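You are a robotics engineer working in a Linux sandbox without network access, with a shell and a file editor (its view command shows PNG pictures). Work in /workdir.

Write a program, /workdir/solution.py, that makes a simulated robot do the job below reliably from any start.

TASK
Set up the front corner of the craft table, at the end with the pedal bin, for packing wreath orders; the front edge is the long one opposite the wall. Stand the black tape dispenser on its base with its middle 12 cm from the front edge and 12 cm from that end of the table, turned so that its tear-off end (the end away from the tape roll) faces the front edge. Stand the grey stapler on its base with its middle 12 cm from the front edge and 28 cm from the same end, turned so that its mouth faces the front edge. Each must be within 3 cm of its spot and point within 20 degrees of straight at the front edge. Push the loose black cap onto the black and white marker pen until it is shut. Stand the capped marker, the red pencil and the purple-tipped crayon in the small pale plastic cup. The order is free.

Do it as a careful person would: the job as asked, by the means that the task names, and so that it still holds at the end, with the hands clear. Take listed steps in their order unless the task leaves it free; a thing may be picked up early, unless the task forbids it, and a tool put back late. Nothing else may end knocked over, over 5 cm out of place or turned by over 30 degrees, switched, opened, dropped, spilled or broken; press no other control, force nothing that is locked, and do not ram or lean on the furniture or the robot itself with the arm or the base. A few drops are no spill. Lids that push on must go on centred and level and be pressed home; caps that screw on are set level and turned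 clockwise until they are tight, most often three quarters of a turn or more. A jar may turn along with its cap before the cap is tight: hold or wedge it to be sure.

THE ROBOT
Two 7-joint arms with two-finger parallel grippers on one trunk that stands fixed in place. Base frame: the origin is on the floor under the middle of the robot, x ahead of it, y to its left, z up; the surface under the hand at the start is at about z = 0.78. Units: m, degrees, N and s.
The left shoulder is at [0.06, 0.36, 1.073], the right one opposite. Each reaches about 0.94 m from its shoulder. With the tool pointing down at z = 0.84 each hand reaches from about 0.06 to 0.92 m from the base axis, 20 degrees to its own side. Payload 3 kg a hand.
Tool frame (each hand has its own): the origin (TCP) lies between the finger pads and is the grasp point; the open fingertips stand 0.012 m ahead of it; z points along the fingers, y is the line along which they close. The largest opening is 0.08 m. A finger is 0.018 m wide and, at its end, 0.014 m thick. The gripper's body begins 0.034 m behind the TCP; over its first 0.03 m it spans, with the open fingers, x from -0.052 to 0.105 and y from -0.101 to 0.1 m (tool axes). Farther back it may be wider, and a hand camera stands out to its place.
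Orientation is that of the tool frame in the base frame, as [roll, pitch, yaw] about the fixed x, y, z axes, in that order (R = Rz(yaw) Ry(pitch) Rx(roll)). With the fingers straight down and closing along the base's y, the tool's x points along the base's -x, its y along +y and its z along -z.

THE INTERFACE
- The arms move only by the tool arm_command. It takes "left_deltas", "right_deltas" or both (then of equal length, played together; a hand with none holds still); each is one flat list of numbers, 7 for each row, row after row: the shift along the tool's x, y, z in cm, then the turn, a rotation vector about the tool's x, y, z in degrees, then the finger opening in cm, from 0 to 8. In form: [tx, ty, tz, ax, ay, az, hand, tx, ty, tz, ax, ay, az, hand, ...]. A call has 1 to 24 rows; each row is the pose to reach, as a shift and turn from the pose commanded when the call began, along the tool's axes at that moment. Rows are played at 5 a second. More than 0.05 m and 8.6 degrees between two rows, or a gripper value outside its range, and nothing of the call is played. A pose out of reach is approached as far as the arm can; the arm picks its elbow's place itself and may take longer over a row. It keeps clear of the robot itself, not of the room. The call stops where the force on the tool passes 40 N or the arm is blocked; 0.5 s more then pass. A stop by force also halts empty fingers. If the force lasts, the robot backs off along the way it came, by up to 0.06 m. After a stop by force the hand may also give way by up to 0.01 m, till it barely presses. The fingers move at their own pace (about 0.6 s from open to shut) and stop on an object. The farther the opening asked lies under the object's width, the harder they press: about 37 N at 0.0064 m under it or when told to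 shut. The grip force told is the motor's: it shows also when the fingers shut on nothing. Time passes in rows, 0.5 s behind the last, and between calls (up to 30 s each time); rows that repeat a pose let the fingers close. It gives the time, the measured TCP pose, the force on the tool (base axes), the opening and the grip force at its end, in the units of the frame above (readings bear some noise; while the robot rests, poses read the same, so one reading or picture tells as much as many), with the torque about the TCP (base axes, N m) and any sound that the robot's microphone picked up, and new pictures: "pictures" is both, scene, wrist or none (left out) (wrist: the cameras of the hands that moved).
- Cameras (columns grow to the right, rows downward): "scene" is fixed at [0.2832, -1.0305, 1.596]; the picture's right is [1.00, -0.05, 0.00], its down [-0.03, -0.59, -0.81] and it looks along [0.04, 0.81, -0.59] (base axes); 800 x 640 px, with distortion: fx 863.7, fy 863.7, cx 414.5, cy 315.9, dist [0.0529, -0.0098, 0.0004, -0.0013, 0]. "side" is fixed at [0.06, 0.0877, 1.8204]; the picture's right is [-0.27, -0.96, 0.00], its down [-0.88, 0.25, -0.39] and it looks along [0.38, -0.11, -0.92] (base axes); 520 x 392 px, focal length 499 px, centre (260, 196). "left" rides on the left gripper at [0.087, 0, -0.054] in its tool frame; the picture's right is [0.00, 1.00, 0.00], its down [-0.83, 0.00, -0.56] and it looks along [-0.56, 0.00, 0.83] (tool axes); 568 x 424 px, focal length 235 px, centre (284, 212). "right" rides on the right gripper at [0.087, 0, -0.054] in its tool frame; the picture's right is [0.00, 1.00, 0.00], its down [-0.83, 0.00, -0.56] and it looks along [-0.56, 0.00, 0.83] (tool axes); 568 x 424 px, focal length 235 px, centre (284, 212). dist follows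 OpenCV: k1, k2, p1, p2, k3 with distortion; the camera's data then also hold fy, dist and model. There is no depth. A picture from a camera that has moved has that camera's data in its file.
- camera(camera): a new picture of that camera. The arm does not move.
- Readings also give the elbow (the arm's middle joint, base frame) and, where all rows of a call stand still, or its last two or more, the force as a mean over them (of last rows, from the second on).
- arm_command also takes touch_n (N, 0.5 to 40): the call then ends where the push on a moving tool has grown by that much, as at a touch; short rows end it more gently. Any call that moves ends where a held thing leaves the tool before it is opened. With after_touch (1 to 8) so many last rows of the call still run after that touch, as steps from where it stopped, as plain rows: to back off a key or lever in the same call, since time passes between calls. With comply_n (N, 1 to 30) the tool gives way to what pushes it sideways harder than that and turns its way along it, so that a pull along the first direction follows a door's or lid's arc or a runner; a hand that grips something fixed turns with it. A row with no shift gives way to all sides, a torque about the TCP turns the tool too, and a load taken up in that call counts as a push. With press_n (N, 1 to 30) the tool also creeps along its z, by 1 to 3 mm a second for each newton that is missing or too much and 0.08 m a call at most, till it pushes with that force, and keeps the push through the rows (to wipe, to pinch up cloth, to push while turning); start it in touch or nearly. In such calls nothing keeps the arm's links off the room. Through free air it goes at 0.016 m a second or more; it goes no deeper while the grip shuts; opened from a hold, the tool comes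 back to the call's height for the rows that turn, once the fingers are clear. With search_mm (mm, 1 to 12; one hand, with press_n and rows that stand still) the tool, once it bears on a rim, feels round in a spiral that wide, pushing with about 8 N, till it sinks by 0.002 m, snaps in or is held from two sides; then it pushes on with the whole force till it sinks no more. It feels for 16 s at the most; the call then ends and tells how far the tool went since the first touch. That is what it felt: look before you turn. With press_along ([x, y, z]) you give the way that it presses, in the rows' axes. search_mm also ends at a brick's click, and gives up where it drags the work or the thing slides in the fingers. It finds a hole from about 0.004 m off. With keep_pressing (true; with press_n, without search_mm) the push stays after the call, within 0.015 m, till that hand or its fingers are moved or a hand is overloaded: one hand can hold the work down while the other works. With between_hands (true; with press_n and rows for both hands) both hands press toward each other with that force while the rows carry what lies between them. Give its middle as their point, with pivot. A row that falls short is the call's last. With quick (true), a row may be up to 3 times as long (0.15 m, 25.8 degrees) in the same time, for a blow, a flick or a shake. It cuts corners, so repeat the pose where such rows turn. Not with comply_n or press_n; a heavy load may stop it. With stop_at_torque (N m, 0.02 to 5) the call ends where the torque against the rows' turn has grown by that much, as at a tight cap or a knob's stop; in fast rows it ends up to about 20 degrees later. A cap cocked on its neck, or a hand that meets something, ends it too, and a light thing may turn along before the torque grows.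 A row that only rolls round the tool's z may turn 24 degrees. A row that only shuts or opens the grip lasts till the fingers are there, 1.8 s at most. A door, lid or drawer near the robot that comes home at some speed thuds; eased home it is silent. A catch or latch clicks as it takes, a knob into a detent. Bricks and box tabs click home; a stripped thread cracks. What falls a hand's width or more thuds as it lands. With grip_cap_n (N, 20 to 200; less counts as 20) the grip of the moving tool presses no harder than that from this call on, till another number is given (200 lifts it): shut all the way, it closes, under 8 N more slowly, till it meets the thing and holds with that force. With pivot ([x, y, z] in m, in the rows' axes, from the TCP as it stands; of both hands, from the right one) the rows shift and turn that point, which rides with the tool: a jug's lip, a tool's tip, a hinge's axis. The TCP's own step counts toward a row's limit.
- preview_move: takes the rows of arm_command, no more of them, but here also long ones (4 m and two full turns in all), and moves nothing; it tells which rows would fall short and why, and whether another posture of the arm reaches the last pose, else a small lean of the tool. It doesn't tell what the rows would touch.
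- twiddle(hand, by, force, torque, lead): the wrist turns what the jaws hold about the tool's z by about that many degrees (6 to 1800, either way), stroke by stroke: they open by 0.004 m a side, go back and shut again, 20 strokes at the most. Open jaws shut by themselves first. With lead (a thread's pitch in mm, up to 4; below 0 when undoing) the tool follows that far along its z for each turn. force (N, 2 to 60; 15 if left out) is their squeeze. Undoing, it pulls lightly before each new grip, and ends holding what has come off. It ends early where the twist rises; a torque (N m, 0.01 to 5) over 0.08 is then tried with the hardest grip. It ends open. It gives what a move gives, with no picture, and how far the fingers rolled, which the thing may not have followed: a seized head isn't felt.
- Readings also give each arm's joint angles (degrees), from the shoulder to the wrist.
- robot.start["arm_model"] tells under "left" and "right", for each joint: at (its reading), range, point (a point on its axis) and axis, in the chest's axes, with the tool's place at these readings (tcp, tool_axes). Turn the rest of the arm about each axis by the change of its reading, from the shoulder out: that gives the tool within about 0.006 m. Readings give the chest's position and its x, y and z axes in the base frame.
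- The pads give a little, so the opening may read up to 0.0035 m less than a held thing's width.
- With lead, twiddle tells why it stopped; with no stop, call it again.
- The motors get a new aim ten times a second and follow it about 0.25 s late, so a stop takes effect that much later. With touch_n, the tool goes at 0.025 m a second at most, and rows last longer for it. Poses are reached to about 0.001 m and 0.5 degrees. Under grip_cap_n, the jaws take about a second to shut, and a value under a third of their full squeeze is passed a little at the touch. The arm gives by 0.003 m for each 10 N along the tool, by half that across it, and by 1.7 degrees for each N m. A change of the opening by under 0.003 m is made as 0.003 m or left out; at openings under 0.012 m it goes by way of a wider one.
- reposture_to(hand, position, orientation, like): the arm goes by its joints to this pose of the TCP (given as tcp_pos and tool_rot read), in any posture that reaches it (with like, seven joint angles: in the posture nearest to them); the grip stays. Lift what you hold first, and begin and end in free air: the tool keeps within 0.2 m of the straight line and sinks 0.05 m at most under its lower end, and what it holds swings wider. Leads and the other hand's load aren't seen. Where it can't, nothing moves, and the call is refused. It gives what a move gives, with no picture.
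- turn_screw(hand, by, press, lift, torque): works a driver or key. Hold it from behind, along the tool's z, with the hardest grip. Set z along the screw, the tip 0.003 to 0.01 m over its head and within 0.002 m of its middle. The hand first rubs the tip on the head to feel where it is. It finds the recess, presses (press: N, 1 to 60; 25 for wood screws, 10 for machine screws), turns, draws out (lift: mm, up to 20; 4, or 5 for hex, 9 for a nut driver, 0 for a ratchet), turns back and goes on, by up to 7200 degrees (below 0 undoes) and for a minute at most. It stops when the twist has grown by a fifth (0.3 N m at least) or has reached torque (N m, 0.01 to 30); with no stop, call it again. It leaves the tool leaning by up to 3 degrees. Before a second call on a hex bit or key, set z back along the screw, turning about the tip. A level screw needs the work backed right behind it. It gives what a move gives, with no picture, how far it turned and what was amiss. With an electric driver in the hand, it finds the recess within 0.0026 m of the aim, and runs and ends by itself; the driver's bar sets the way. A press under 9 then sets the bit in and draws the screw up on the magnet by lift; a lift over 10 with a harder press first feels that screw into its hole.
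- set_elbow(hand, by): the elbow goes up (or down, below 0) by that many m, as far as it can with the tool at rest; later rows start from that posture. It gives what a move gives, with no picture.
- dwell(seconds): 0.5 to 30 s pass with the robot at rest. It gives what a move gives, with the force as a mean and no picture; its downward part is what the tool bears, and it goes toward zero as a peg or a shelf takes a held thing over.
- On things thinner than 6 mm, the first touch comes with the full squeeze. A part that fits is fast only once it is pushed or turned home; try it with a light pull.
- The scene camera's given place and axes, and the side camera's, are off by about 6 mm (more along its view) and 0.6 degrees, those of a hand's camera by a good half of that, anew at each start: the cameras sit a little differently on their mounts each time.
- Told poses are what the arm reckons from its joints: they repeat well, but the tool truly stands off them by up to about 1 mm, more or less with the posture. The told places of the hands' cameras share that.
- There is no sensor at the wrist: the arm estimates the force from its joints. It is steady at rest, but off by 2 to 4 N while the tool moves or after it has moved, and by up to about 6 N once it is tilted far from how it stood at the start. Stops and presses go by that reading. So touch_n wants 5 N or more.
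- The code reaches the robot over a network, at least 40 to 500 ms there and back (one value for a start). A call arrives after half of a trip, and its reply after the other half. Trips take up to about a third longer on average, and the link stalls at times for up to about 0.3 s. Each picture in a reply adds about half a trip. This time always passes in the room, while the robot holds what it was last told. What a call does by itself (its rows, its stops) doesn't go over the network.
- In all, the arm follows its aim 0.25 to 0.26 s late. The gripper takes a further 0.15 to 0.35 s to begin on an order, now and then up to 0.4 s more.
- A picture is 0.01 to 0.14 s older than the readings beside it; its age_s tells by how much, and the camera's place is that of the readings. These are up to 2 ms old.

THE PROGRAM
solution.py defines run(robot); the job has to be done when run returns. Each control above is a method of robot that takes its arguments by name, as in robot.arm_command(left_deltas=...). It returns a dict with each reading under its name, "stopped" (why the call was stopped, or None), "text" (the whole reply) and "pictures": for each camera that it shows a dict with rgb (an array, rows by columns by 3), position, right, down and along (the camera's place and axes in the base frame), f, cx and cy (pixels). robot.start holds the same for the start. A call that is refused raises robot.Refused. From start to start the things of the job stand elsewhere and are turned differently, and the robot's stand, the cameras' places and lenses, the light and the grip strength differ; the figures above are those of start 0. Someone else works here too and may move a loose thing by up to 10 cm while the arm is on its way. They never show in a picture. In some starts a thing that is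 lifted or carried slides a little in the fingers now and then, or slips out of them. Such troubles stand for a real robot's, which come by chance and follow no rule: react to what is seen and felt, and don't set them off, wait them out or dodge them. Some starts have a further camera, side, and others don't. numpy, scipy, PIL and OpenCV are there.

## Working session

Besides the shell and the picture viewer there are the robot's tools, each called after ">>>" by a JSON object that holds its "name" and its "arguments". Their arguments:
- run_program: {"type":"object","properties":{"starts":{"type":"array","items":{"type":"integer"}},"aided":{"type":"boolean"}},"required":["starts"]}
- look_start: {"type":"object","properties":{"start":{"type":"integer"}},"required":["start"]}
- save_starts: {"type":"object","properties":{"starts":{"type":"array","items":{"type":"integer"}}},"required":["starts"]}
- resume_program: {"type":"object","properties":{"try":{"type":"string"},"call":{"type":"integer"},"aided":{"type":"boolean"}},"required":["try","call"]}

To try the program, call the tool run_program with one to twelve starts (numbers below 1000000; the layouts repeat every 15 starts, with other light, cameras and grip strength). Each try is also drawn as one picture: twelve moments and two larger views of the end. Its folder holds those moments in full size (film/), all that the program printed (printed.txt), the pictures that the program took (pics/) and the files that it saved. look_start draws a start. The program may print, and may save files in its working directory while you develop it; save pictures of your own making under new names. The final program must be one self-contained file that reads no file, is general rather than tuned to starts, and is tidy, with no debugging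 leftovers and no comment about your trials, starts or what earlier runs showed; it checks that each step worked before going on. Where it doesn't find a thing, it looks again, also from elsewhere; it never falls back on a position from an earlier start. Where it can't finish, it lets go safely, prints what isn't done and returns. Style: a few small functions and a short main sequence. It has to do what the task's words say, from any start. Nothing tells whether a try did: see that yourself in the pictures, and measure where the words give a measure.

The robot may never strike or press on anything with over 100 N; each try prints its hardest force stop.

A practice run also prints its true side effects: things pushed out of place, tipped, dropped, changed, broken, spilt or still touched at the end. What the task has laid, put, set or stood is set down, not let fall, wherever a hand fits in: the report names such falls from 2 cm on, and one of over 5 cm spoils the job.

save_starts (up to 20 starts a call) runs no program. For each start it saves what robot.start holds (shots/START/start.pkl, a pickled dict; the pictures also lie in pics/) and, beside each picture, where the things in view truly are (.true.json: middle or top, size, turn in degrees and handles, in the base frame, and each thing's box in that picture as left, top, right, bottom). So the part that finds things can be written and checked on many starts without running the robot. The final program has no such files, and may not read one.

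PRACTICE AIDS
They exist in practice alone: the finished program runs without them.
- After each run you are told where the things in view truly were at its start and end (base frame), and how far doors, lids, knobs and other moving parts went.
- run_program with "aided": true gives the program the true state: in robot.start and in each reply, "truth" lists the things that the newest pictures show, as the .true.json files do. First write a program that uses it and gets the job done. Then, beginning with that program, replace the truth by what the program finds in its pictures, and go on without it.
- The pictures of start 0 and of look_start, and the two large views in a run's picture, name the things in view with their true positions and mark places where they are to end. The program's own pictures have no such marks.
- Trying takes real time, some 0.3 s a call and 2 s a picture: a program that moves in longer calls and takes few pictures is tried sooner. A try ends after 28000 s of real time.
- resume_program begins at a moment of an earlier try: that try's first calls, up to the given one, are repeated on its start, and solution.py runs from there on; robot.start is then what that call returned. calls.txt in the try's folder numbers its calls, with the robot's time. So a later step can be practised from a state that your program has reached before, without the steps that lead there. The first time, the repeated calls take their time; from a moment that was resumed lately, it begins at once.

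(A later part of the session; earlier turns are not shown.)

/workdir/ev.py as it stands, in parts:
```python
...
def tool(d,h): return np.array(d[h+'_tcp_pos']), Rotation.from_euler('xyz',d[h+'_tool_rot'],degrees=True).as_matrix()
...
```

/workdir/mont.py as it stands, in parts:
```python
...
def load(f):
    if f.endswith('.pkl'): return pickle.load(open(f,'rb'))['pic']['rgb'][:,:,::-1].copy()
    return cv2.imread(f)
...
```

```bash
cd /workdir; cat src/20_vision.py; cat kin.py; cat lib1.py
```

```text
# Height of a resting shape's origin, and of what shows of it from above.
REST = dict(dispenser=0, stapler=0, marker=0.009, cap=0.0225, pencil=0.0037, crayon=0.004, cup=0)
TOP = dict(dispenser=0.055, stapler=0.045, marker=0.009, cap=0.04, pencil=0.004, crayon=0.004, cup=0.06)
UPRIGHT = dict(cup=UP, cap=-UP)


def resting(name, x, y, heading, table_z):
    return Place(np.array([x, y, table_z + REST[name]]), UPRIGHT.get(name, level(heading)))


def finger_shape(opening):
    """Both fingers in the tool frame."""
    half = 500 * opening
    shanks = [np.array([(x, side * (half + y), z) for x in (-10.5, 10.5) for y, z in outline]) / 1000
              for outline in ([(9, 12), (13.5, 12), (17, -9), (9, -9)], [(9, -6), (17, -6), (27, -30), (27, -45), (4, -45)])
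              for side in (-1, 1)]
    pads = [extruded(PAD[0], (PAD[1], PAD[3]), (PAD[2], PAD[3]), (PAD[2], PAD[4]), (PAD[1], PAD[4]), y=side * (half + PAD[5])) for side in (-1, 1)]
    return [('any', part) for part in shanks] + [('black', part) for part in pads]
PAD = [5, -9, 9, 12, -8, 5]


# ---------------------------------------------------------------- seeing

def above(value, edge, softness):
    return 0.5 + 0.5 * np.tanh((value - edge) / (2 * softness))


def colour_maps(rgb):
    """How much each pixel looks like each colour, judged against the table's wood in the same picture."""
    logs = np.log(cv2.GaussianBlur(rgb.astype(np.float32), (0, 0), 0.7) + 6)
    light, warm = logs.mean(2), logs[..., 0] - logs[..., 2]
    green = logs[..., 1] - (logs[..., 0] + logs[..., 2]) / 2
    wood = (warm > 0.4) & (abs(green - 0.04) < 0.1) & (light > 3.8)
    if wood.sum() < 500:
        raise Setback('no table in the picture')
    warm, green = warm - np.median(warm[wood]), green - np.median(green[wood])
    light -= np.median(light[wood])
    wood = ((abs(warm) < 0.2) & (abs(green) < 0.06) & (light > -0.7)).astype(np.float32)
    light -= cv2.GaussianBlur(light * wood, (0, 0), 20) / (cv2.GaussianBlur(wood, (0, 0), 20) + 1e-3)
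    plain = above(green, -0.11, 0.02) * above(-green, -0.04, 0.015)
    neutral = above(-warm, 0.25, 0.05) * plain
    black = above(-light - 0.3 * np.minimum(warm, 0), 0.5, 0.08) * above(green, -0.15, 0.03)
    return dict(
        black=black,
        wood=above(warm, -0.17, 0.05) * above(-abs(green), -0.05, 0.012) * (1 - black),
        white=neutral * above(light, -0.05, 0.08),
        grey=above(-warm, 0.42, 0.05) * plain * (1 - black),
        metal=above(-warm, 0.15, 0.05) * above(green, -0.13, 0.02),
        tape=above(green, 0.04, 0.012) * above(warm, -0.4, 0.05) * (1 - black),
        red=above(-green, 0.14, 0.035) * above(warm, 0, 0.06) * above(-light, 0.1, 0.07),
        pink=above(-green, 0.06, 0.02) * above(warm, -0.3, 0.06) * above(light, -0.3, 0.07),
        purple=above(-green, 0.1, 0.025) * above(-warm, 0.18, 0.05),
        pale=above(-warm, 0.12, 0.04) * plain * above(light, -0.55, 0.08),
        rim=neutral * above(light - cv2.GaussianBlur(light, (0, 0), 3), 0.04, 0.04),
        hollow=neutral * above(-light, -0.1, 0.08))


def paint(outlines, size, margin):
    """Label picture: 1.. for the convex outlines in order, and the next number for a margin round them."""
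    labels = np.zeros(size, np.uint8)
    for number, outline in enumerate(outlines, 1):
        cv2.fillConvexPoly(labels, cv2.convexHull(np.round(outline * 16).astype(np.int32)), number, shift=4)
    if margin:
        grown = cv2.dilate(labels, cv2.getStructuringElement(cv2.MORPH_ELLIPSE, (2 * margin + 1,) * 2))
        labels[(labels == 0) & (grown > 0)] = len(outlines) + 1
    return labels


def part_weights(shape, areas):
    """Small parts count for more than their area; the margin counts for a third."""
    weights = np.sqrt(areas[:-1]) * [colour != 'any' for colour, _ in shape]
    return np.append(weights / (weights.sum() + 1e-9) * 2 / 3, 1 / 3)


def climb(score, steps, halvings=4):
    """Pattern search from zero. Gives the best score and its arguments."""
    at = np.zeros(len(steps))
    best = score(at)
    for size in 0.5 ** np.arange(halvings + 1):
        for _ in range(10):
            before = best
            for move in size * np.vstack([np.diag(steps), -np.diag(steps)]):
                value = score(at + move)
                if value > best:
                    best, at = value, at + move
            if best == before:
                break
    return best, at


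class View:
    """A hand camera's picture, in which shapes are looked for."""
    ZOOM = 2

    def __init__(self, picture, shift, fingers):
        self.origin = picture['position'] + shift
        self.axes = np.array([picture['right'], picture['down'], picture['along']])
        self.focal = picture['f'] * self.ZOOM
        self.centre = np.array([picture['cx'], picture['cy']]) * self.ZOOM - 0.5
        self.maps = {colour: cv2.resize(values, None, fx=self.ZOOM, fy=self.ZOOM)
                     for colour, values in colour_maps(picture['rgb']).items()}
        self.size = self.maps['wood'].shape
        self.clear = (paint([self.project(part) for part in fingers], self.size, 8) == 0).astype(np.float32)

    def project(self, points):
        seen = (points - self.origin) @ self.axes.T
        return self.centre + self.focal * seen[..., :2] / np.maximum(seen[..., 2:], 0.01)

    def layers(self, shape):
        """The map that each part of a shape, and last its margin, should light up."""
        own = tuple(sorted({colour for colour, _ in shape} - {'any'}))
        if own not in self.maps:
            self.maps[own] = (self.maps['wood'] + 1 - np.max([self.maps[colour] for colour in own], 0)) / 2
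        return [self.maps.get(colour, self.clear) for colour, _ in shape] + [self.maps[own]]

    def match(self, shape, place):
        """From 0 to 1, how well the picture shows this shape at this place. Hidden parts count as doubtful."""
        outlines = [self.project(placed(points, place)) for _, points in shape]
        corners = np.vstack(outlines)
        low, high = np.floor(corners.min(0)).astype(int) - 9, np.ceil(corners.max(0)).astype(int) + 9
        (left, top), (right, bottom) = np.maximum(low, 0), np.minimum(high, self.size[::-1])
        if right <= left or bottom <= top or np.prod(high - low) > 2e6:
            return 0.0
        labels = paint([outline - low for outline in outlines], (high - low)[::-1], 8)
        areas = np.bincount(labels.ravel(), minlength=len(shape) + 2)[1:]
        window = np.s_[top:bottom, left:right]
        labels = labels[top - low[1]:bottom - low[1], left - low[0]:right - low[0]] * (self.clear[window] > 0)
        gains = [(layer[window][labels == number] - 0.35).sum() for number, layer in enumerate(self.layers(shape), 1)]
        means = 0.35 + gains / np.maximum(areas, 1)
        return float(np.exp(part_weights(shape, areas) @ np.log(means + 0.1)) - 0.1)

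    def refine(self, shape, place, halvings=4):
        """Slide and turn a shape on the table till it fits best. Gives (match, place)."""
        along = level(azimuth(place.axis))

        def moved(by):
            turn = Rotation.from_rotvec(UP * by[2:].sum())
            return Place(place.origin + by[0] * along + by[1] * np.cross(UP, along), turn.apply(place.axis))
        steps = [0.004, 0.003] + [0.05] * bool(abs(place.axis[2]) < 0.9)
        best, by = climb(lambda by: self.match(shape, moved(by)), steps, halvings)
        return best, moved(by)

    def plan_view(self, layer, xs, ys, z):
        """A map as it would look from straight above if all lay at height z; rows are x, columns y."""
        pixels = self.project(np.stack(np.broadcast_arrays(xs[:, None], ys, z), -1)).astype(np.float32)
        return cv2.remap(layer, pixels[..., 0], pixels[..., 1], cv2.INTER_LINEAR)

    def search(self, name, bounds, table_z, cell=0.002):
        """The few best resting places of a thing within (x0, x1, y0, y1), as (match, place), the best first."""
        shape, reach = SHAPES[name], int((np.abs(np.vstack([p for _, p in SHAPES[name]])).max() + 0.012) / cell)
        xs, ys = (np.arange(low - reach * cell, high + reach * cell, cell) for low, high in np.reshape(bounds, (2, 2)))
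        plans = [self.plan_view(layer * self.clear, xs, ys, table_z + TOP[name]) for layer in self.layers(shape)]
        headings = [0] if name in UPRIGHT else np.arange(0, 360, 5 if name == 'pencil' else 10)
        votes = []
        for heading in headings:
            outlines = [placed(p, resting(name, 0, 0, heading, 0))[:, 1::-1] / cell + reach for _, p in shape]
            labels = paint(outlines, (2 * reach + 1,) * 2, 3)
            areas = np.bincount(labels.ravel(), minlength=len(shape) + 2)[1:]
            votes.append(sum(weight * np.log(0.1 + cv2.matchTemplate(plan, np.float32((labels == number) / area), cv2.TM_CCORR).clip(0))
                             for number, (plan, weight, area) in enumerate(zip(plans, part_weights(shape, areas), areas), 1) if weight))
        best, turn = np.max(votes, 0), np.argmax(votes, 0)
        found = []
        for _ in range(3):
            i, j = np.unravel_index(best.argmax(), best.shape)
            for flip in (0,) if name in UPRIGHT else (0, 180):
                guess = resting(name, xs[i + reach], ys[j + reach], headings[turn[i, j]] + flip, table_z)
                found.append(self.refine(shape, guess, 2))
            cv2.circle(best, (int(j), int(i)), 15, -9, -1)
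        return sorted(found, key=lambda entry: -entry[0])

import numpy as np, pickle
from scipy.spatial.transform import Rotation as Rot
def tool_axes(poses):
    poses=np.asarray(poses,float)
    yaw,pitch=np.radians(poses[...,3]),np.radians(poses[...,4])
    c,s,cp,sp=np.cos(yaw),np.sin(yaw),np.cos(pitch),np.sin(pitch)
    return np.stack([np.stack([cp*c,cp*s,sp],-1),np.stack([s,-c,0*c],-1),np.stack([sp*c,sp*s,-cp],-1)],-1)
class Kin:
    def __init__(s,start,hand):
        m=start['arm_model'][hand]
        s.at=np.array(m['at']); s.lo,s.hi=np.array(m['range']).T
        ch=np.array(start['chest position'])
        s.point=np.array(m['point'])+ch; s.axis=np.array(m['axis']); s.tcp=np.array(m['tcp'])+ch; s.R=np.array(m['tool_axes']).T
        s.side=-s.axis[0,2]
    def fk(s,q):
        R=np.tile(np.eye(3),(len(q),1,1)); t=np.zeros((len(q),3)); A=[];P=[]
        for i in range(7):
            A.append(R@s.axis[i]); P.append(R@s.point[i]+t)
            R=R@Rot.from_rotvec(np.radians(q[:,i]-s.at[i])[:,None]*s.axis[i]).as_matrix()
            t=P[-1]-R@s.point[i]
        p=R@s.tcp+t; A=np.stack(A,1); P=np.stack(P,1)
        J=np.concatenate([np.cross(A,p[:,None]-P),0.3*A],2).transpose(0,2,1)
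        return p,R@s.R,J,P
    def ik(s,poses):
        poses=np.array(poses,float)
        d=poses[:,:2]-s.point[0,:2]; az=np.degrees(np.arctan2(d[:,1],d[:,0]))
        q=np.tile([0,10,0,130,0,40,0.],(len(poses),1)); q[:,0]=-s.side*az
        q[:,6]=(s.side*(poses[:,3]-180-az)+45+180)%360-180-45
        mid=(s.lo+s.hi)/2; half=(s.hi-s.lo)/2
        for k in range(60):
            ps=poses.copy(); ps[:,4]*=min(1,k/20)
            p,R,J,P=s.fk(q)
            e=np.hstack([ps[:,:3]-p,0.3*Rot.from_matrix(tool_axes(ps)@R.transpose(0,2,1)).as_rotvec()])
            pull=-0.3*((q-mid)/half)**7; pull[:,2]-=0.002*q[:,2]
            r=e-(J@pull[...,None])[...,0]
            dq=pull+(J.transpose(0,2,1)@np.linalg.solve(J@J.transpose(0,2,1)+1e-4*np.eye(6),r[...,None]))[...,0]
            dq=np.degrees(dq); dq*=np.minimum(1,12/np.abs(dq).max(1))[:,None]
            q=np.clip(q+dq,s.lo,s.hi)
        m=np.minimum(q-s.lo,s.hi-q); m[:,3]=np.minimum(q[:,3]-35,3*(s.hi[3]-q[:,3]))
        return q,np.where(np.linalg.norm(e,axis=1)<0.003,m.min(1),-99),P
if __name__=='__main__':
    import time
    st=pickle.load(open('shots/0/start.pkl','rb'))
    K={h:Kin(st,h) for h in ('left','right')}
    np.set_printoptions(linewidth=200,precision=0,suppress=True)
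    print(K['right'].ik([[0.35,-0.25,0.85,180,0],[.45,-.12,1.0,90,0]])[:2],K['left'].ik([[.45,.14,1.02,90,-50]])[:2])
    az=np.arange(-120,121,20); print('pointing az',az)
    for cup in [(0.453,-0.076),(0.578,0),(0.55,0.216),(0.747,-0.042),(0.551,-0.204),(0.714,0.135)]:
        for h in K:
            for pitch,z in ((-50,.87),(65,.87),(-70,.93),(90,.93),(-20,.91)):
                ps=[[*cup,z,a+(180 if pitch<0 else 0),pitch] for a in az]
                print(cup,h[0],pitch,K[h].ik(ps)[1].astype(int))
import numpy as np, cv2, pickle, time
from scipy.spatial.transform import Rotation as Rot
def tool_axes(poses):
    poses=np.asarray(poses,float)
    yaw,pitch=np.radians(poses[...,3]),np.radians(poses[...,4])
    c,s,cp,sp=np.cos(yaw),np.sin(yaw),np.cos(pitch),np.sin(pitch)
    return np.stack([np.stack([cp*c,cp*s,sp],-1),np.stack([s,-c,0*c],-1),np.stack([sp*c,sp*s,-cp],-1)],-1)
class Bot:
    def __init__(s, robot):
        s.r=robot; s.st=robot.start; s.open={h:min(0.08,robot.start[h+'_grip_width']) for h in('left','right')}; s.n=0
        for h in s.open:
            if robot.start[h+'_finger_force']>5: s.open[h]=0
    def frame(s,h):
        return np.array(s.st[h+'_tcp_pos']), Rot.from_euler('xyz',s.st[h+'_tool_rot'],degrees=True).as_matrix()
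    def unwrap(s,h,q):
        q=np.array(q,float); sd=1 if h=='left' else -1
        mid=np.degrees(np.arctan2(q[1]-0.36*sd,q[0]-0.06))+180-45*sd
        q[3]=mid+(q[3]-mid+180)%360-180
        return q
    def pose(s,h):
        p,R=s.frame(h)
        return s.unwrap(h,[*p,np.degrees(np.arctan2(R[0,1],-R[1,1])),np.degrees(np.arctan2(R[2,0],-R[2,2]))])
    def rows(s,h,poses,w):
        p0,R0=s.frame(h); out=[]
        for q in poses:
            out+= list(100*R0.T@(q[:3]-p0))+list(Rot.from_matrix(R0.T@tool_axes(q)).as_rotvec(degrees=True))+[100*w]
        return [float(v) for v in out]
    def move(s,h,*way,w=None,step=0.04,**kw):
        if w is not None: s.open[h]=w
        a=s.pose(h); ps=[]
        for b in way:
            b=s.unwrap(h,b)
            n=int(max(1,np.ceil(np.linalg.norm((b-a)[:3])/step),np.ceil(np.linalg.norm((b-a)[3:])/7.5)))
            ps+=list(np.linspace(a,b,n+1)[1:]); a=b
        for i in range(0,len(ps),24):
            s.st=s.r.arm_command(**{h+'_deltas':s.rows(h,ps[i:i+24],s.open[h])},**kw)
            if s.st['stopped']: print('STOP',h,s.st['stopped'][:150]); break
        e=s.pose(h)-a
        if np.linalg.norm(e[:3])>0.003 or abs(e[3:]).max()>1.5: print('off',h,np.round(e,4),np.round(a,3))
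        return s.st
    def grip(s,h,w,**kw):
        s.open[h]=w
        s.st=s.r.arm_command(**{h+'_deltas':[0,0,0,0,0,0,100*w]},**kw)
        print('grip',h,s.st[h+'_grip_width'],s.st[h+'_finger_force']); return s.st
    def snap(s,cam,tag):
        r=s.r.camera(camera=cam); s.n+=1
        d={k:v for k,v in s.st.items() if k not in('pictures','arm_model')}; d.update(pic=r['pictures'][cam],cam=cam,truth=r.get('truth'))
        pickle.dump(d,open(f'{s.n:02d}_{tag}.pkl','wb'))
        return {t['name']:t for t in r.get('truth',[])}
    def say(s,T,*names):
        for n in names:
            t=T.get(n,{}); print('   ',n,[t.get(k) for k in('centre','yaw','tilt','foot_top_z','now')])
def view(target,yaw,down,dist):
    "pose whose camera looks at target, `down` degrees off vertical toward azimuth yaw"
    q=np.array([0,0,0,yaw,down+34.2]); R=tool_axes(q)
    q[:3]=np.array(target)-R@(np.array([0.087,0,-0.054])+dist*np.array([-0.563,0,0.826]))
    return q
```

```bash
cd /workdir; cat ev.py e1.py e2.py stats.py mont.py; sed -n '/^def run/,$p' solution.py
```

```text
import numpy as np, cv2, pickle, json, glob, sys, time, collections
from scipy.spatial.transform import Rotation
for f in sorted(glob.glob('src/[0-2]*.py')): exec(open(f).read())
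from stats import NAMES, tplace
def tool(d,h): return np.array(d[h+'_tcp_pos']), Rotation.from_euler('xyz',d[h+'_tool_rot'],degrees=True).as_matrix()
def mkview(d,h,pic,off=np.zeros(3)):
    p,R=tool(d,h)
    return View(pic,R@off,[p+q@R.T for _,q in finger_shape(d[h+'_grip_width'])])
def overlay(im,v,shape,place,col=(0,255,0)):
    for _,P in shape: cv2.polylines(im,[cv2.convexHull((v.project(placed(P,place))*16).astype(np.int32))],True,col,1,cv2.LINE_AA,4)
def big(pic): return cv2.resize((255*(pic['rgb'][:,:,::-1]/255.)**0.75).astype(np.uint8),None,fx=2,fy=2,interpolation=cv2.INTER_CUBIC)
np.set_printoptions(precision=3,suppress=True,linewidth=200)
exec(open('ev.py').read())
S=collections.defaultdict(list); t0=time.time()
for s in range(0,20,1):
    st=pickle.load(open(f'shots/{s}/start.pkl','rb'))
    for h in('left','right'):
        T={t['name']:t for t in json.load(open(f'shots/{s}/pics/000_{h}.true.json'))['things']}
        c=T['craft table right corner']['top'] if 'craft table right corner' in T else None
        v=mkview(st,h,st['pictures'][h])
        for tn,n in NAMES.items():
            t=T.get(tn); b=t.get('box') if t else None
            vis=b and b[0]>2 and b[1]>2 and b[2]<566 and b[3]<270
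            f=v.search(n,(0.2,0.85,-0.45,0.65),0.78)
            tp=Place(*tplace(t,n)) if t else None
            ok=[(sc,p) for sc,p in f if tp and np.linalg.norm(p.origin-tp.origin)<0.025]
            good=[sc for sc,p in ok if p.axis@tp.axis>0.95]; flip=[sc for sc,p in ok if p.axis@tp.axis<0]
            bad=[(sc,p) for sc,p in f if not(tp and np.linalg.norm(p.origin-tp.origin)<0.025)]
            if vis: S[n,'true'].append(max(good,default=0)); S[n,'margin'].append(max(good,default=0)-max(flip,default=0))
            S[n,'false'].append(bad[0][0] if bad else 0)
            if bad and bad[0][0]>0.6: print(s,h,n,'false',round(bad[0][0],2),bad[0][1].origin,tp and tp.origin)
for k in sorted(S): print(k,len(S[k]),np.percentile(S[k],[0,10,50,90,100]))
print(time.time()-t0)
exec(open('ev.py').read())
from scipy.optimize import least_squares
# true camera offsets of start 0 from many views
fs=sorted(glob.glob('runs/00[3467]_start0/*.pkl'))
obs={'left':[],'right':[]}
for f in fs:
    d=pickle.load(open(f,'rb')); h=d['cam']
    if h not in obs: continue
    try: v=mkview(d,h,d['pic'])
    except Setback: continue
    for t in d['truth']:
        n=NAMES.get(t['name'])
        if n not in('marker','cap','crayon','cup','pencil'): continue
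        if abs(t['centre'][2]-0.78-{'cup':.03}.get(n,REST[n]))>0.002: continue
        tp=Place(*tplace(t,n))
        if np.linalg.norm(tp.origin-v.origin)>0.35: continue
        sc,p=v.refine(SHAPES[n],tp)
        if sc>0.72: obs[h].append((n,p.origin+UP*(TOP[n]-REST[n]),tp.origin+UP*(TOP[n]-REST[n]),v.origin,tool(d,h)[1],sc))
for h,O in obs.items():
    def res(x):
        r=[]
        for n,p,t,o,R,sc in O:
            o2=o+R@x[:3]; dr=Rotation.from_rotvec(R@x[3:6]).apply(p-o); q=o2+dr*(t[2]-o2[2])/dr[2]
            r+=list((q-t)[:2]*1000)
        return np.array(r+list(x[3:6]/0.006))
    s=least_squares(res,np.zeros(6),loss='soft_l1'); print(h,len(O),'offset mm',s.x[:3]*1000,'rot deg',np.degrees(s.x[3:]),'rms',res(np.zeros(6)).std(),res(s.x).std())
    r=res(s.x)[:-3].reshape(-1,2)
    for n in set(o[0] for o in O): k=[i for i,o in enumerate(O) if o[0]==n]; print('  ',n,len(k),r[k].mean(0),r[k].std(0))
import numpy as np, cv2, pickle, json, glob
exec(open('src/10_shapes.py').read())
NAMES={'tape dispenser':'dispenser','stapler':'stapler','marker pen':'marker','marker pen cap':'cap','pencil':'pencil','crayon':'crayon','glue stick cup':'cup'}
def tplace(t,n):
    c=np.array(t['centre'],float); a=np.radians(t['yaw']); u=np.array([np.cos(a),np.sin(a),0])
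    if n in('dispenser','stapler'): return np.array([c[0],c[1],.78]),-u
    if n=='cup': return np.array([c[0],c[1],.78]),np.array([0,0,1.])
    if n=='cap': return c,np.array([0,0,-1.])
    if n=='marker': return c,np.array([-u[1],u[0],0])
    return c,u
def frame(ax):
    l=np.cross([0,1e-6,1],ax); l/=np.linalg.norm(l); return np.c_[ax,l,np.cross(ax,l)]
def proj(p,P):
    d=P-p['position']; z=d@p['along']
    return np.stack([p['cx']+p['f']*(d@p['right'])/z,p['cy']+p['f']*(d@p['down'])/z],-1)-.5
def feats(rgb):
    lg=np.log(cv2.GaussianBlur(rgb.astype(np.float32),(0,0),0.7)+6)
    l=lg.mean(2); w=lg[...,0]-lg[...,2]; g=lg[...,1]-(lg[...,0]+lg[...,2])/2
    m=(w>0.4)&(abs(g-0.03)<0.1)&(l>3.6)
    w0,g0=np.median(w[m]),np.median(g[m])
    m=((abs(w-w0)<0.2)&(abs(g-g0)<0.06)).astype(np.float32)
    l0=(cv2.GaussianBlur(l*m,(0,0),20)+1e-3*np.median(l[m>0]))/(cv2.GaussianBlur(m,(0,0),20)+1e-3)
    return np.dstack([l-l0,w-w0,g-g0]),(np.median(l[m>0]),w0,g0)
if __name__=='__main__':
    import collections
    S=collections.defaultdict(list); W=[]
    items=[]
    for s in sorted(glob.glob('shots/*')):
        st=pickle.load(open(s+'/start.pkl','rb'))
        for c in('left','right'): items.append((st['pictures'][c],json.load(open(f'{s}/pics/000_{c}.true.json'))['things']))
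    vis=[]
    for p,T in items:
        F,w=feats(p['rgb']); W.append(w)
        for t in T:
            n=NAMES.get(t['name'])
            if not n or 'box' not in t: continue
            b=t['box']
            if b[0]<3 or b[1]<3 or b[2]>565 or b[3]>270: continue
            c,ax=tplace(t,n); lab=np.zeros((424,568),np.uint8)
            for i,(col,P) in enumerate(SHAPES[n]):
                cv2.fillConvexPoly(lab,cv2.convexHull((proj(p,P@frame(ax).T+c)*16).astype(np.int32)),i+1,shift=4)
            # best integer shift
            nw=(F[...,1]<-0.3)|(F[...,0]<-0.6)|(abs(F[...,2])>0.12); ys,xs=np.nonzero(lab)
            best=max(((nw[np.clip(ys+dy,0,423),np.clip(xs+dx,0,567)].mean()-1e-4*np.hypot(dx,dy),dx,dy) for dx in range(-6,7) for dy in range(-6,7)))
            lab=np.roll(lab,(best[2],best[1]),(0,1))
            for i,(col,P) in enumerate(SHAPES[n]):
                if (lab==i+1).sum()>3: S[n,i,col].append(np.percentile(F[lab==i+1],[15,50,85],axis=0))
    np.set_printoptions(precision=2,suppress=True,linewidth=200)
    print('wood',np.percentile(W,[0,10,50,90,100],axis=0).T)
    for k in sorted(S):
        v=np.array(S[k]); print(k,len(v),*[f"{'lwg'[j]} {np.percentile(v[:,1,j],[3,50,97])} in {np.median(v[:,[0,2],j],0)}" for j in range(3)])
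import sys,pickle,cv2,numpy as np,os
def load(f):
    if f.endswith('.pkl'): return pickle.load(open(f,'rb'))['pic']['rgb'][:,:,::-1].copy()
    return cv2.imread(f)
def mont(ims,n,out,sc=1.0,labels=None):
    o=[]
    for i,im in enumerate(ims):
        im=cv2.resize(im,(int(568*sc),int(424*sc)),interpolation=cv2.INTER_AREA if sc<1 else cv2.INTER_CUBIC)
        if labels: cv2.putText(im,labels[i],(4,14),0,0.45,(0,255,255),1)
        o.append(im)
    while len(o)%n: o.append(o[0]*0)
    cv2.imwrite(out,np.vstack([np.hstack(o[i:i+n]) for i in range(0,len(o),n)]))
if __name__=='__main__':
    fs=sys.argv[3:]
    mont([(255*(load(f)/255.)**0.8).astype(np.uint8) for f in fs],int(sys.argv[1]),'v/a.png',float(sys.argv[2]),[os.path.basename(f) for f in fs])
def run(robot):
    b=Bot(robot); Z=0.78; cup=np.array([0.578,0,Z])
    def put(h,foot,axis,yaw,pitch,spot):
        # foot, axis (pointing up the rod) in tool frame
        R=tool_axes([0,0,0,yaw,pitch]); up=R@axis
        f=cup+[*spot,0.033]-up*(0.026/up[2])
        q=np.array([*(f-R@foot),yaw,pitch]); return q
    b.grip('left',0.04); p,R=b.frame('left'); q=b.pose('left'); b.move('left',q+[*(-0.05*R[:,2]),0,0],[0.45,0.25,1.05,0,0])
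    q=put('right',np.array([0,0,0.131]),np.array([0,0,-1]),270,-15,(0,0))
    b.move('right',q+[0,0,0.08,0,0]); b.say(b.snap('right','over_cup'),'marker pen','marker pen cap','glue stick cup')
    b.move('right',q+[0,0,0.075,0,0]); b.move('right',q-[0,0,0.01,0,0],touch_n=5,step=0.01); print(b.pose('right')-q)
    b.grip('right',0.035); b.move('right',q+[0,0,0.06,0,0]); b.say(b.snap('right','in_cup'),'marker pen','marker pen cap','glue stick cup')
    b.move('right',[0.45,-0.4,1.1,200,0])
    for name,c,az,half,pp,pl,spot in(('crayon',[0.438,0.185],-142,0.046,-10,70,(0.0155,0.003)),('pencil',[0.3,0.03],-90,0.086,0,82,(-0.0155,0.003))):
        u=np.array([np.cos(np.radians(az)),np.sin(np.radians(az)),0]); s=half-(0.012 if name=='crayon' else 0.03)
        g=np.array([*c,Z+0.004])-u*s; R=tool_axes([0,0,0,az+180,pp])
        h=0.0125*np.cos(np.radians(pp))+0.009*abs(np.sin(np.radians(pp)))+0.0005
        G=np.array([*g[:2],Z+h,az+180,pp])
        b.move('left',G+[0,0,0.15,0,0],w=0.03); b.move('left',G+[0,0,0.06,0,0]); b.snap('left','pre_'+name)
        b.move('left',G,touch_n=6); print(b.pose('left')-G); b.grip('left',0)
        p,R=b.frame('left'); foot=R.T@(g+u*(s+half)-p); axis=R.T@-u
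        b.move('left',G+[0,0,0.02,0,0]); b.move('left',G+[0,0,0.2,0,0]); b.say(b.snap('left','held_'+name),name)
        q=put('left',foot,axis,-90,pl,spot)
        b.move('left',[0.5,0.15,1.05,-20,30],q+[0,0.03,0.12,0,0],q+[0,0,0.075,0,0]); b.say(b.snap('left','over_'+name),name); print(b.st['left_joint angles'])
        b.move('left',q+[0,0,0.07,0,0]); b.move('left',q,touch_n=5,step=0.01); print(b.pose('left')-q); b.say(b.snap('left','down_'+name),name,'glue stick cup'); b.snap('scene','s')
        b.grip('left',0.02); p,R=b.frame('left'); b.move('left',q+[*(-0.04*R[:,2]),0,0],q+[0,0.1,0.12,0,0]); b.say(b.snap('left','in_'+name),name,'marker pen','glue stick cup')
        b.move('left',[0.45,0.2,1.05,0,0])
    b.move('left',view(cup+[0,0,0.06],100,0,0.25)); b.snap('left','top')
```

```bash
cd /workdir; ls runs/*; python3 -c "
import json
d=json.load(open('shots/3/pics/000_left.true.json'))
print(d.keys())
for t in d['things']: print(t)
"; python3 mont.py 2 1.4 shots/3/pics/000_left.png shots/3/pics/000_right.png shots/7/pics/000_left.png shots/7/pics/000_right.png
```

```text
runs/002_start0:
a.pkl
b.pkl
c.pkl
calls.txt
film
film.png
pics
printed.txt
solution.py

runs/003_start0:
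01_top_tape.pkl
02_top_stapler.pkl
03_top_crayon.pkl
04_top_pencil.pkl
05_top_glue.pkl
06_top_marker.pkl
07_side_disp.pkl
08_side_stap.pkl
09_pre_disp.pkl
10_held_disp.pkl
11_put_disp.pkl
12_pre_stap.pkl
13_held_stap.pkl
14_put_stap.pkl
calls.txt
film
film.png
pics
printed.txt
solution.py

runs/004_start0:
01_pre_marker.pkl
02_grip_marker.pkl
03_held_marker.pkl
04_pre_cap.pkl
05_grip_cap.pkl
06_held_cap.pkl
07_A.pkl
08_B.pkl
09_S.pkl
10_A.pkl
11_A.pkl
12_B.pkl
calls.txt
film
film.png
pics
printed.txt
solution.py

runs/005_start0:
01_A.pkl
02_A.pkl
03_A.pkl
04_A.pkl
05_A.pkl
06_A.pkl
07_A.pkl
08_A.pkl
09_A.pkl
10_A.pkl
calls.txt
film
film.png
pics
printed.txt
solution.py

runs/006_start0:
01_over_cup.pkl
02_in_cup.pkl
03_pre_crayon.pkl
04_held_crayon.pkl
05_over_crayon.pkl
06_down_crayon.pkl
07_s.pkl
08_in_crayon.pkl
09_pre_pencil.pkl
10_held_pencil.pkl
11_over_pencil.pkl
12_down_pencil.pkl
13_s.pkl
14_in_pencil.pkl
15_top.pkl
calls.txt
film
film.png
pics
printed.txt
solution.py

runs/007_start0:
01_over_cup.pkl
02_in_cup.pkl
03_pre_crayon.pkl
04_held_crayon.pkl
05_over_crayon.pkl
06_down_crayon.pkl
07_s.pkl
08_in_crayon.pkl
09_pre_pencil.pkl
10_held_pencil.pkl
11_over_pencil.pkl
12_down_pencil.pkl
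13_s.pkl
14_in_pencil.pkl
15_top.pkl
calls.txt
film
film.png
pics
printed.txt
solution.py
dict_keys(['time_s', 'things'])
{'name': 'marker pen', 'centre': [0.541, -0.01, 0.789], 'size': [0.018, 0.018, 0.12], 'yaw': 0.0, 'tilt': 90, 'foot_top_z': [0.779, 0.799], 'box': [87, 145, 159, 156]}
{'name': 'glue stick cup', 'centre': [0.672, 0.069, 0.81], 'size': [0.056, 0.055, 0.06], 'yaw': -140.0, 'tilt': 0, 'foot_top_z': [0.78, 0.84], 'box': [162, 200, 200, 238]}
{'name': 'pencil', 'centre': [0.349, 0.113, 0.784], 'size': [0.172, 0.008, 0.008], 'yaw': -110.0, 'tilt': 0, 'foot_top_z': [0.78, 0.788], 'box': [138, 0, 230, 39]}
{'name': 'crayon', 'centre': [0.431, 0.39, 0.784], 'size': [0.092, 0.008, 0.008], 'yaw': 10.0, 'tilt': 0, 'foot_top_z': [0.78, 0.788], 'box': [360, 43, 366, 113]}
{'name': 'tape dispenser', 'centre': [0.48, 0.1, 0.816], 'size': [0.15, 0.058, 0.072], 'yaw': -120.0, 'tilt': 0, 'foot_top_z': [0.78, 0.852], 'box': [123, 70, 228, 161]}
{'name': 'craft table right corner', 'top': [0.43, -0.11, 0.78], 'size': [0.36, 0.22], 'yaw': -90.0}
{'name': 'stapler', 'centre': [0.521, 0.448, 0.796], 'size': [0.15, 0.038, 0.032], 'yaw': -90.0, 'tilt': 0, 'foot_top_z': [0.78, 0.812], 'box': [342, 128, 432, 151]}
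{'name': 'bead jar lid', 'centre': [0.815, -0.155, 0.859], 'size': [0.051, 0.051, 0.015], 'yaw': -90.0, 'tilt': 0, 'foot_top_z': [0.851, 0.866], 'box': [73, 273, 103, 294]}
{'name': 'marker pen cap', 'centre': [0.54, -0.21, 0.802], 'size': [0.018, 0.018, 0.045], 'yaw': -90.0, 'tilt': 0, 'foot_top_z': [0.78, 0.825], 'box': [0, 143, 22, 160]}
{'name': 'small bowl', 'centre': [0.71, -0.08, 0.801], 'size': [0.11, 0.107, 0.041], 'yaw': -90.0, 'tilt': 0, 'foot_top_z': [0.78, 0.821], 'box': [84, 210, 143, 255]}
{'name': 'sponge', 'centre': [0.73, -0.24, 0.796], 'corners': [[0.779, -0.218, 0.783], [0.691, -0.203, 0.783], [0.681, -0.262, 0.797], [0.769, -0.277, 0.809]], 'top_z': 0.812, 'box': [20, 212, 77, 256]}
{'name': 'bead jar', 'centre': [0.815, -0.155, 0.821], 'size': [0.06, 0.06, 0.083], 'yaw': -90.0, 'tilt': 0, 'foot_top_z': [0.78, 0.863], 'box': [80, 250, 122, 284]}
{'name': 'brush water jar', 'centre': [0.87, -0.26, 0.822], 'size': [0.072, 0.072, 0.085], 'yaw': -90.0, 'tilt': 0, 'foot_top_z': [0.78, 0.865], 'box': [33, 264, 93, 310]}
{'name': 'stapler arm', 'centre': [0.521, 0.446, 0.821], 'handles': [[0.521, 0.488, 0.836]], 'moves': 'turns', 'axis': [-1.0, 0.0, 0.0], 'pivot': [0.521, 0.389, 0.804], 'now': -0.0, 'shut_open': [0.0, 9.0], 'box': [348, 135, 443, 161]}
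{'name': 'paint dish', 'centre': [0.885, -0.06, 0.793], 'size': [0.08, 0.078, 0.026], 'yaw': -90.0, 'tilt': 0, 'foot_top_z': [0.78, 0.806], 'box': [136, 268, 170, 292]}
{'name': 'plywood plaque', 'centre': [0.85, 0.08, 0.783], 'size': [0.15, 0.1, 0.006], 'yaw': -86.0, 'tilt': 0, 'foot_top_z': [0.78, 0.786], 'box': [173, 253, 241, 283]}
```

View /workdir/v/a.png

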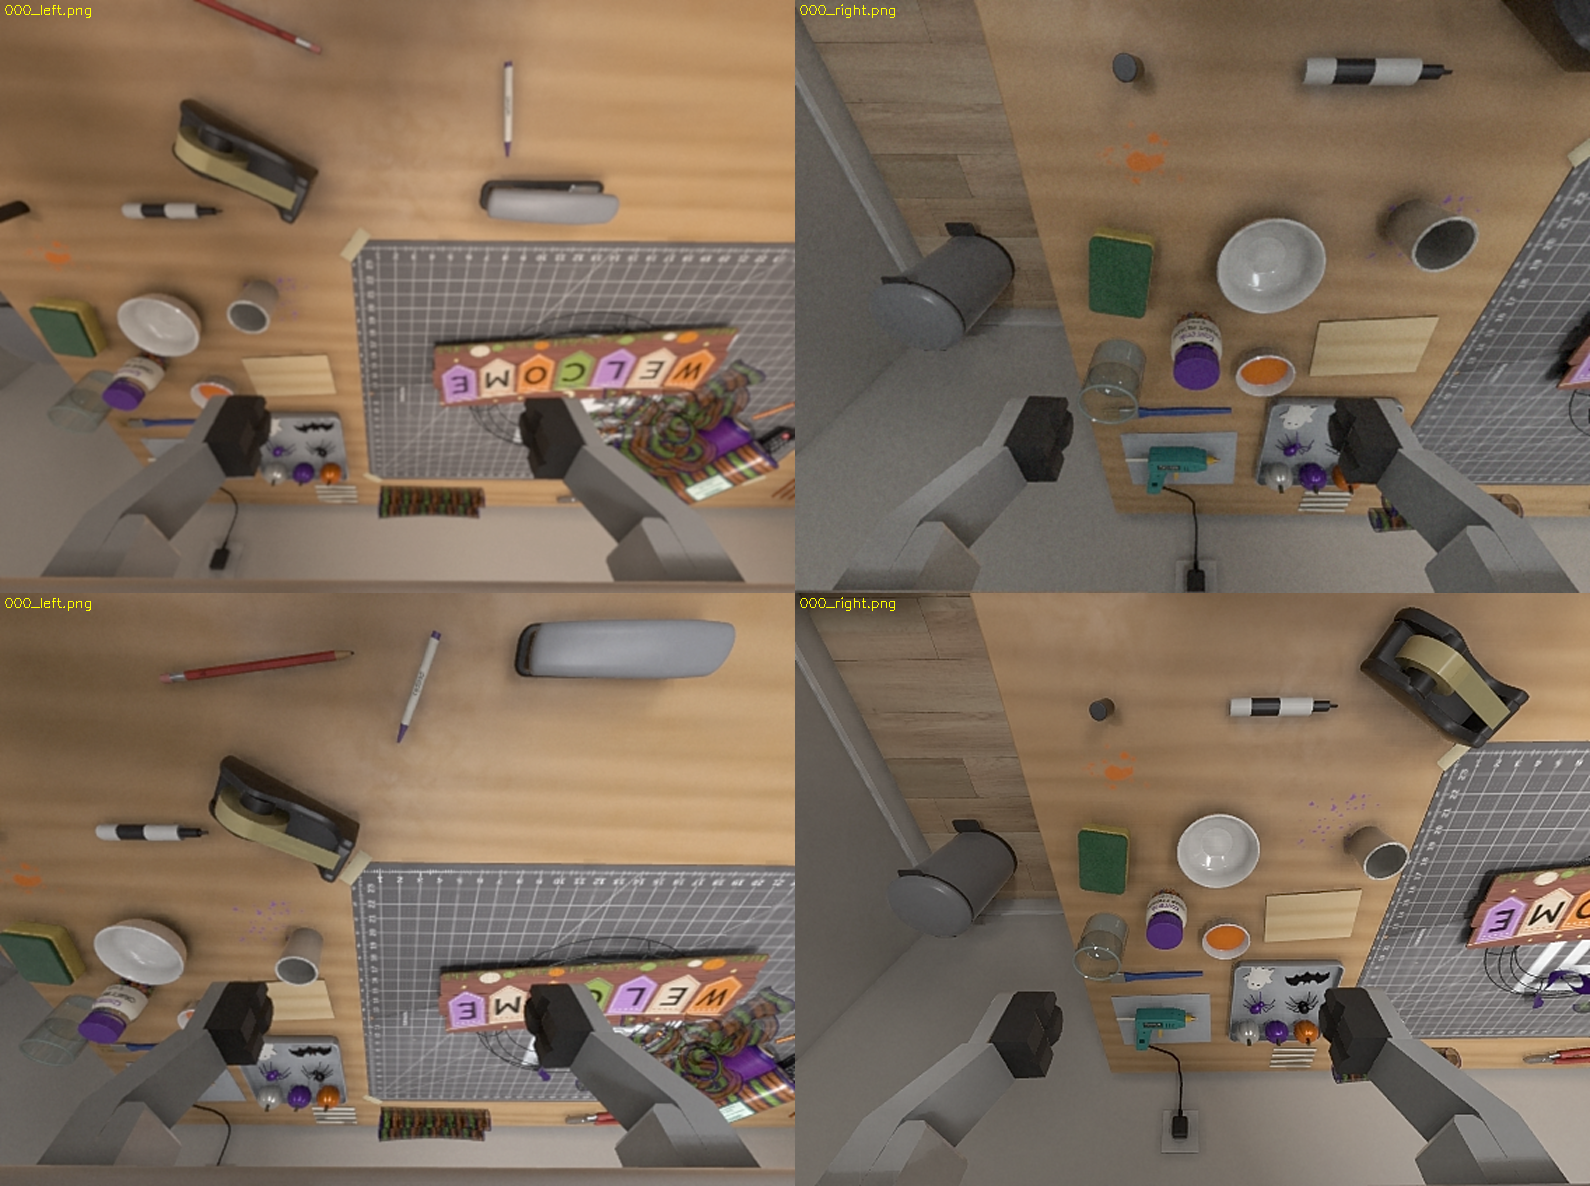

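```bash
cd /workdir; cat > e3.py <<'E'
exec(open('ev.py').read())
fs=['runs/003_start0/01_top_tape.pkl','runs/003_start0/09_pre_disp.pkl','runs/004_start0/01_pre_marker.pkl','runs/004_start0/04_pre_cap.pkl']
o=[]
for f in fs:
    d=pickle.load(open(f,'rb')); h=d['cam']; print(f,h,d[h+'_grip_width'],d['pic']['f'],d['pic']['cx'],d['pic']['cy'])
    im=(255*(d['pic']['rgb'][255:365,124:444,::-1]/255.)**0.55).astype(np.uint8)
    o.append(cv2.resize(im,None,fx=4,fy=4,interpolation=cv2.INTER_CUBIC))
cv2.imwrite('v/a.png',np.vstack(o))
for s in range(8):
    st=pickle.load(open(f'shots/{s}/start.pkl','rb'))
    for h in('left','right'):
        p=st['pictures'][h]; t,R=tool(st,h); print(s,h,p['f'],p['cx'],p['cy'],R.T@(p['position']-t),R.T@p['along'],st[h+'_grip_width'],[k for k in p])
E
python3 e3.py
```

```text
runs/003_start0/01_top_tape.pkl left 0.0801 234.8 284.0 212.0
runs/003_start0/09_pre_disp.pkl right 0.0801 234.8 284.0 212.0
runs/004_start0/01_pre_marker.pkl left 0.04 234.8 284.0 212.0
runs/004_start0/04_pre_cap.pkl right 0.0398 234.8 284.0 212.0
0 left 234.8 284.0 212.0 [ 0.087 -0.001 -0.054] [-0.563  0.001  0.826] 0.0801 ['position', 'right', 'down', 'along', 'f', 'cx', 'cy', 'age_s', 'rgb']
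0 right 234.8 284.0 212.0 [ 0.086  0.001 -0.054] [-0.563  0.     0.827] 0.0801 ['position', 'right', 'down', 'along', 'f', 'cx', 'cy', 'age_s', 'rgb']
1 left 234.8 284.0 212.0 [ 0.086 -0.001 -0.054] [-0.561  0.001  0.828] 0.08 ['position', 'right', 'down', 'along', 'f', 'cx', 'cy', 'age_s', 'rgb']
1 right 234.8 284.0 212.0 [ 0.087  0.001 -0.053] [-0.56  -0.     0.828] 0.08 ['position', 'right', 'down', 'along', 'f', 'cx', 'cy', 'age_s', 'rgb']
2 left 234.8 284.0 212.0 [ 0.087 -0.    -0.054] [-0.562 -0.     0.827] 0.0801 ['position', 'right', 'down', 'along', 'f', 'cx', 'cy', 'age_s', 'rgb']
2 right 234.8 284.0 212.0 [ 0.086  0.    -0.053] [-0.563 -0.     0.826] 0.0801 ['position', 'right', 'down', 'along', 'f', 'cx', 'cy', 'age_s', 'rgb']
3 left 234.8 284.0 212.0 [ 0.086  0.    -0.054] [-0.562  0.001  0.827] 0.08 ['position', 'right', 'down', 'along', 'f', 'cx', 'cy', 'age_s', 'rgb']
3 right 234.8 284.0 212.0 [ 0.087 -0.    -0.053] [-0.562  0.001  0.827] 0.08 ['position', 'right', 'down', 'along', 'f', 'cx', 'cy', 'age_s', 'rgb']
4 left 234.8 284.0 212.0 [ 0.087  0.001 -0.054] [-0.563 -0.001  0.827] 0.0799 ['position', 'right', 'down', 'along', 'f', 'cx', 'cy', 'age_s', 'rgb']
4 right 234.8 284.0 212.0 [ 0.086 -0.001 -0.054] [-0.562 -0.     0.827] 0.0799 ['position', 'right', 'down', 'along', 'f', 'cx', 'cy', 'age_s', 'rgb']
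5 left 234.8 284.0 212.0 [ 0.087  0.    -0.054] [-0.562 -0.002  0.827] 0.0801 ['position', 'right', 'down', 'along', 'f', 'cx', 'cy', 'age_s', 'rgb']
5 right 234.8 284.0 212.0 [ 0.086 -0.    -0.053] [-0.561 -0.002  0.827] 0.0801 ['position', 'right', 'down', 'along', 'f', 'cx', 'cy', 'age_s', 'rgb']
6 left 234.8 284.0 212.0 [ 0.086  0.    -0.054] [-0.562 -0.     0.827] 0.08 ['position', 'right', 'down', 'along', 'f', 'cx', 'cy', 'age_s', 'rgb']
6 right 234.8 284.0 212.0 [ 0.087 -0.001 -0.053] [-0.563  0.     0.827] 0.08 ['position', 'right', 'down', 'along', 'f', 'cx', 'cy', 'age_s', 'rgb']
7 left 234.8 284.0 212.0 [ 0.087 -0.    -0.054] [-0.561 -0.     0.828] 0.0801 ['position', 'right', 'down', 'along', 'f', 'cx', 'cy', 'age_s', 'rgb']
7 right 234.8 284.0 212.0 [ 0.086  0.001 -0.053] [-0.562 -0.001  0.827] 0.0801 ['position', 'right', 'down', 'along', 'f', 'cx', 'cy', 'age_s', 'rgb']
```

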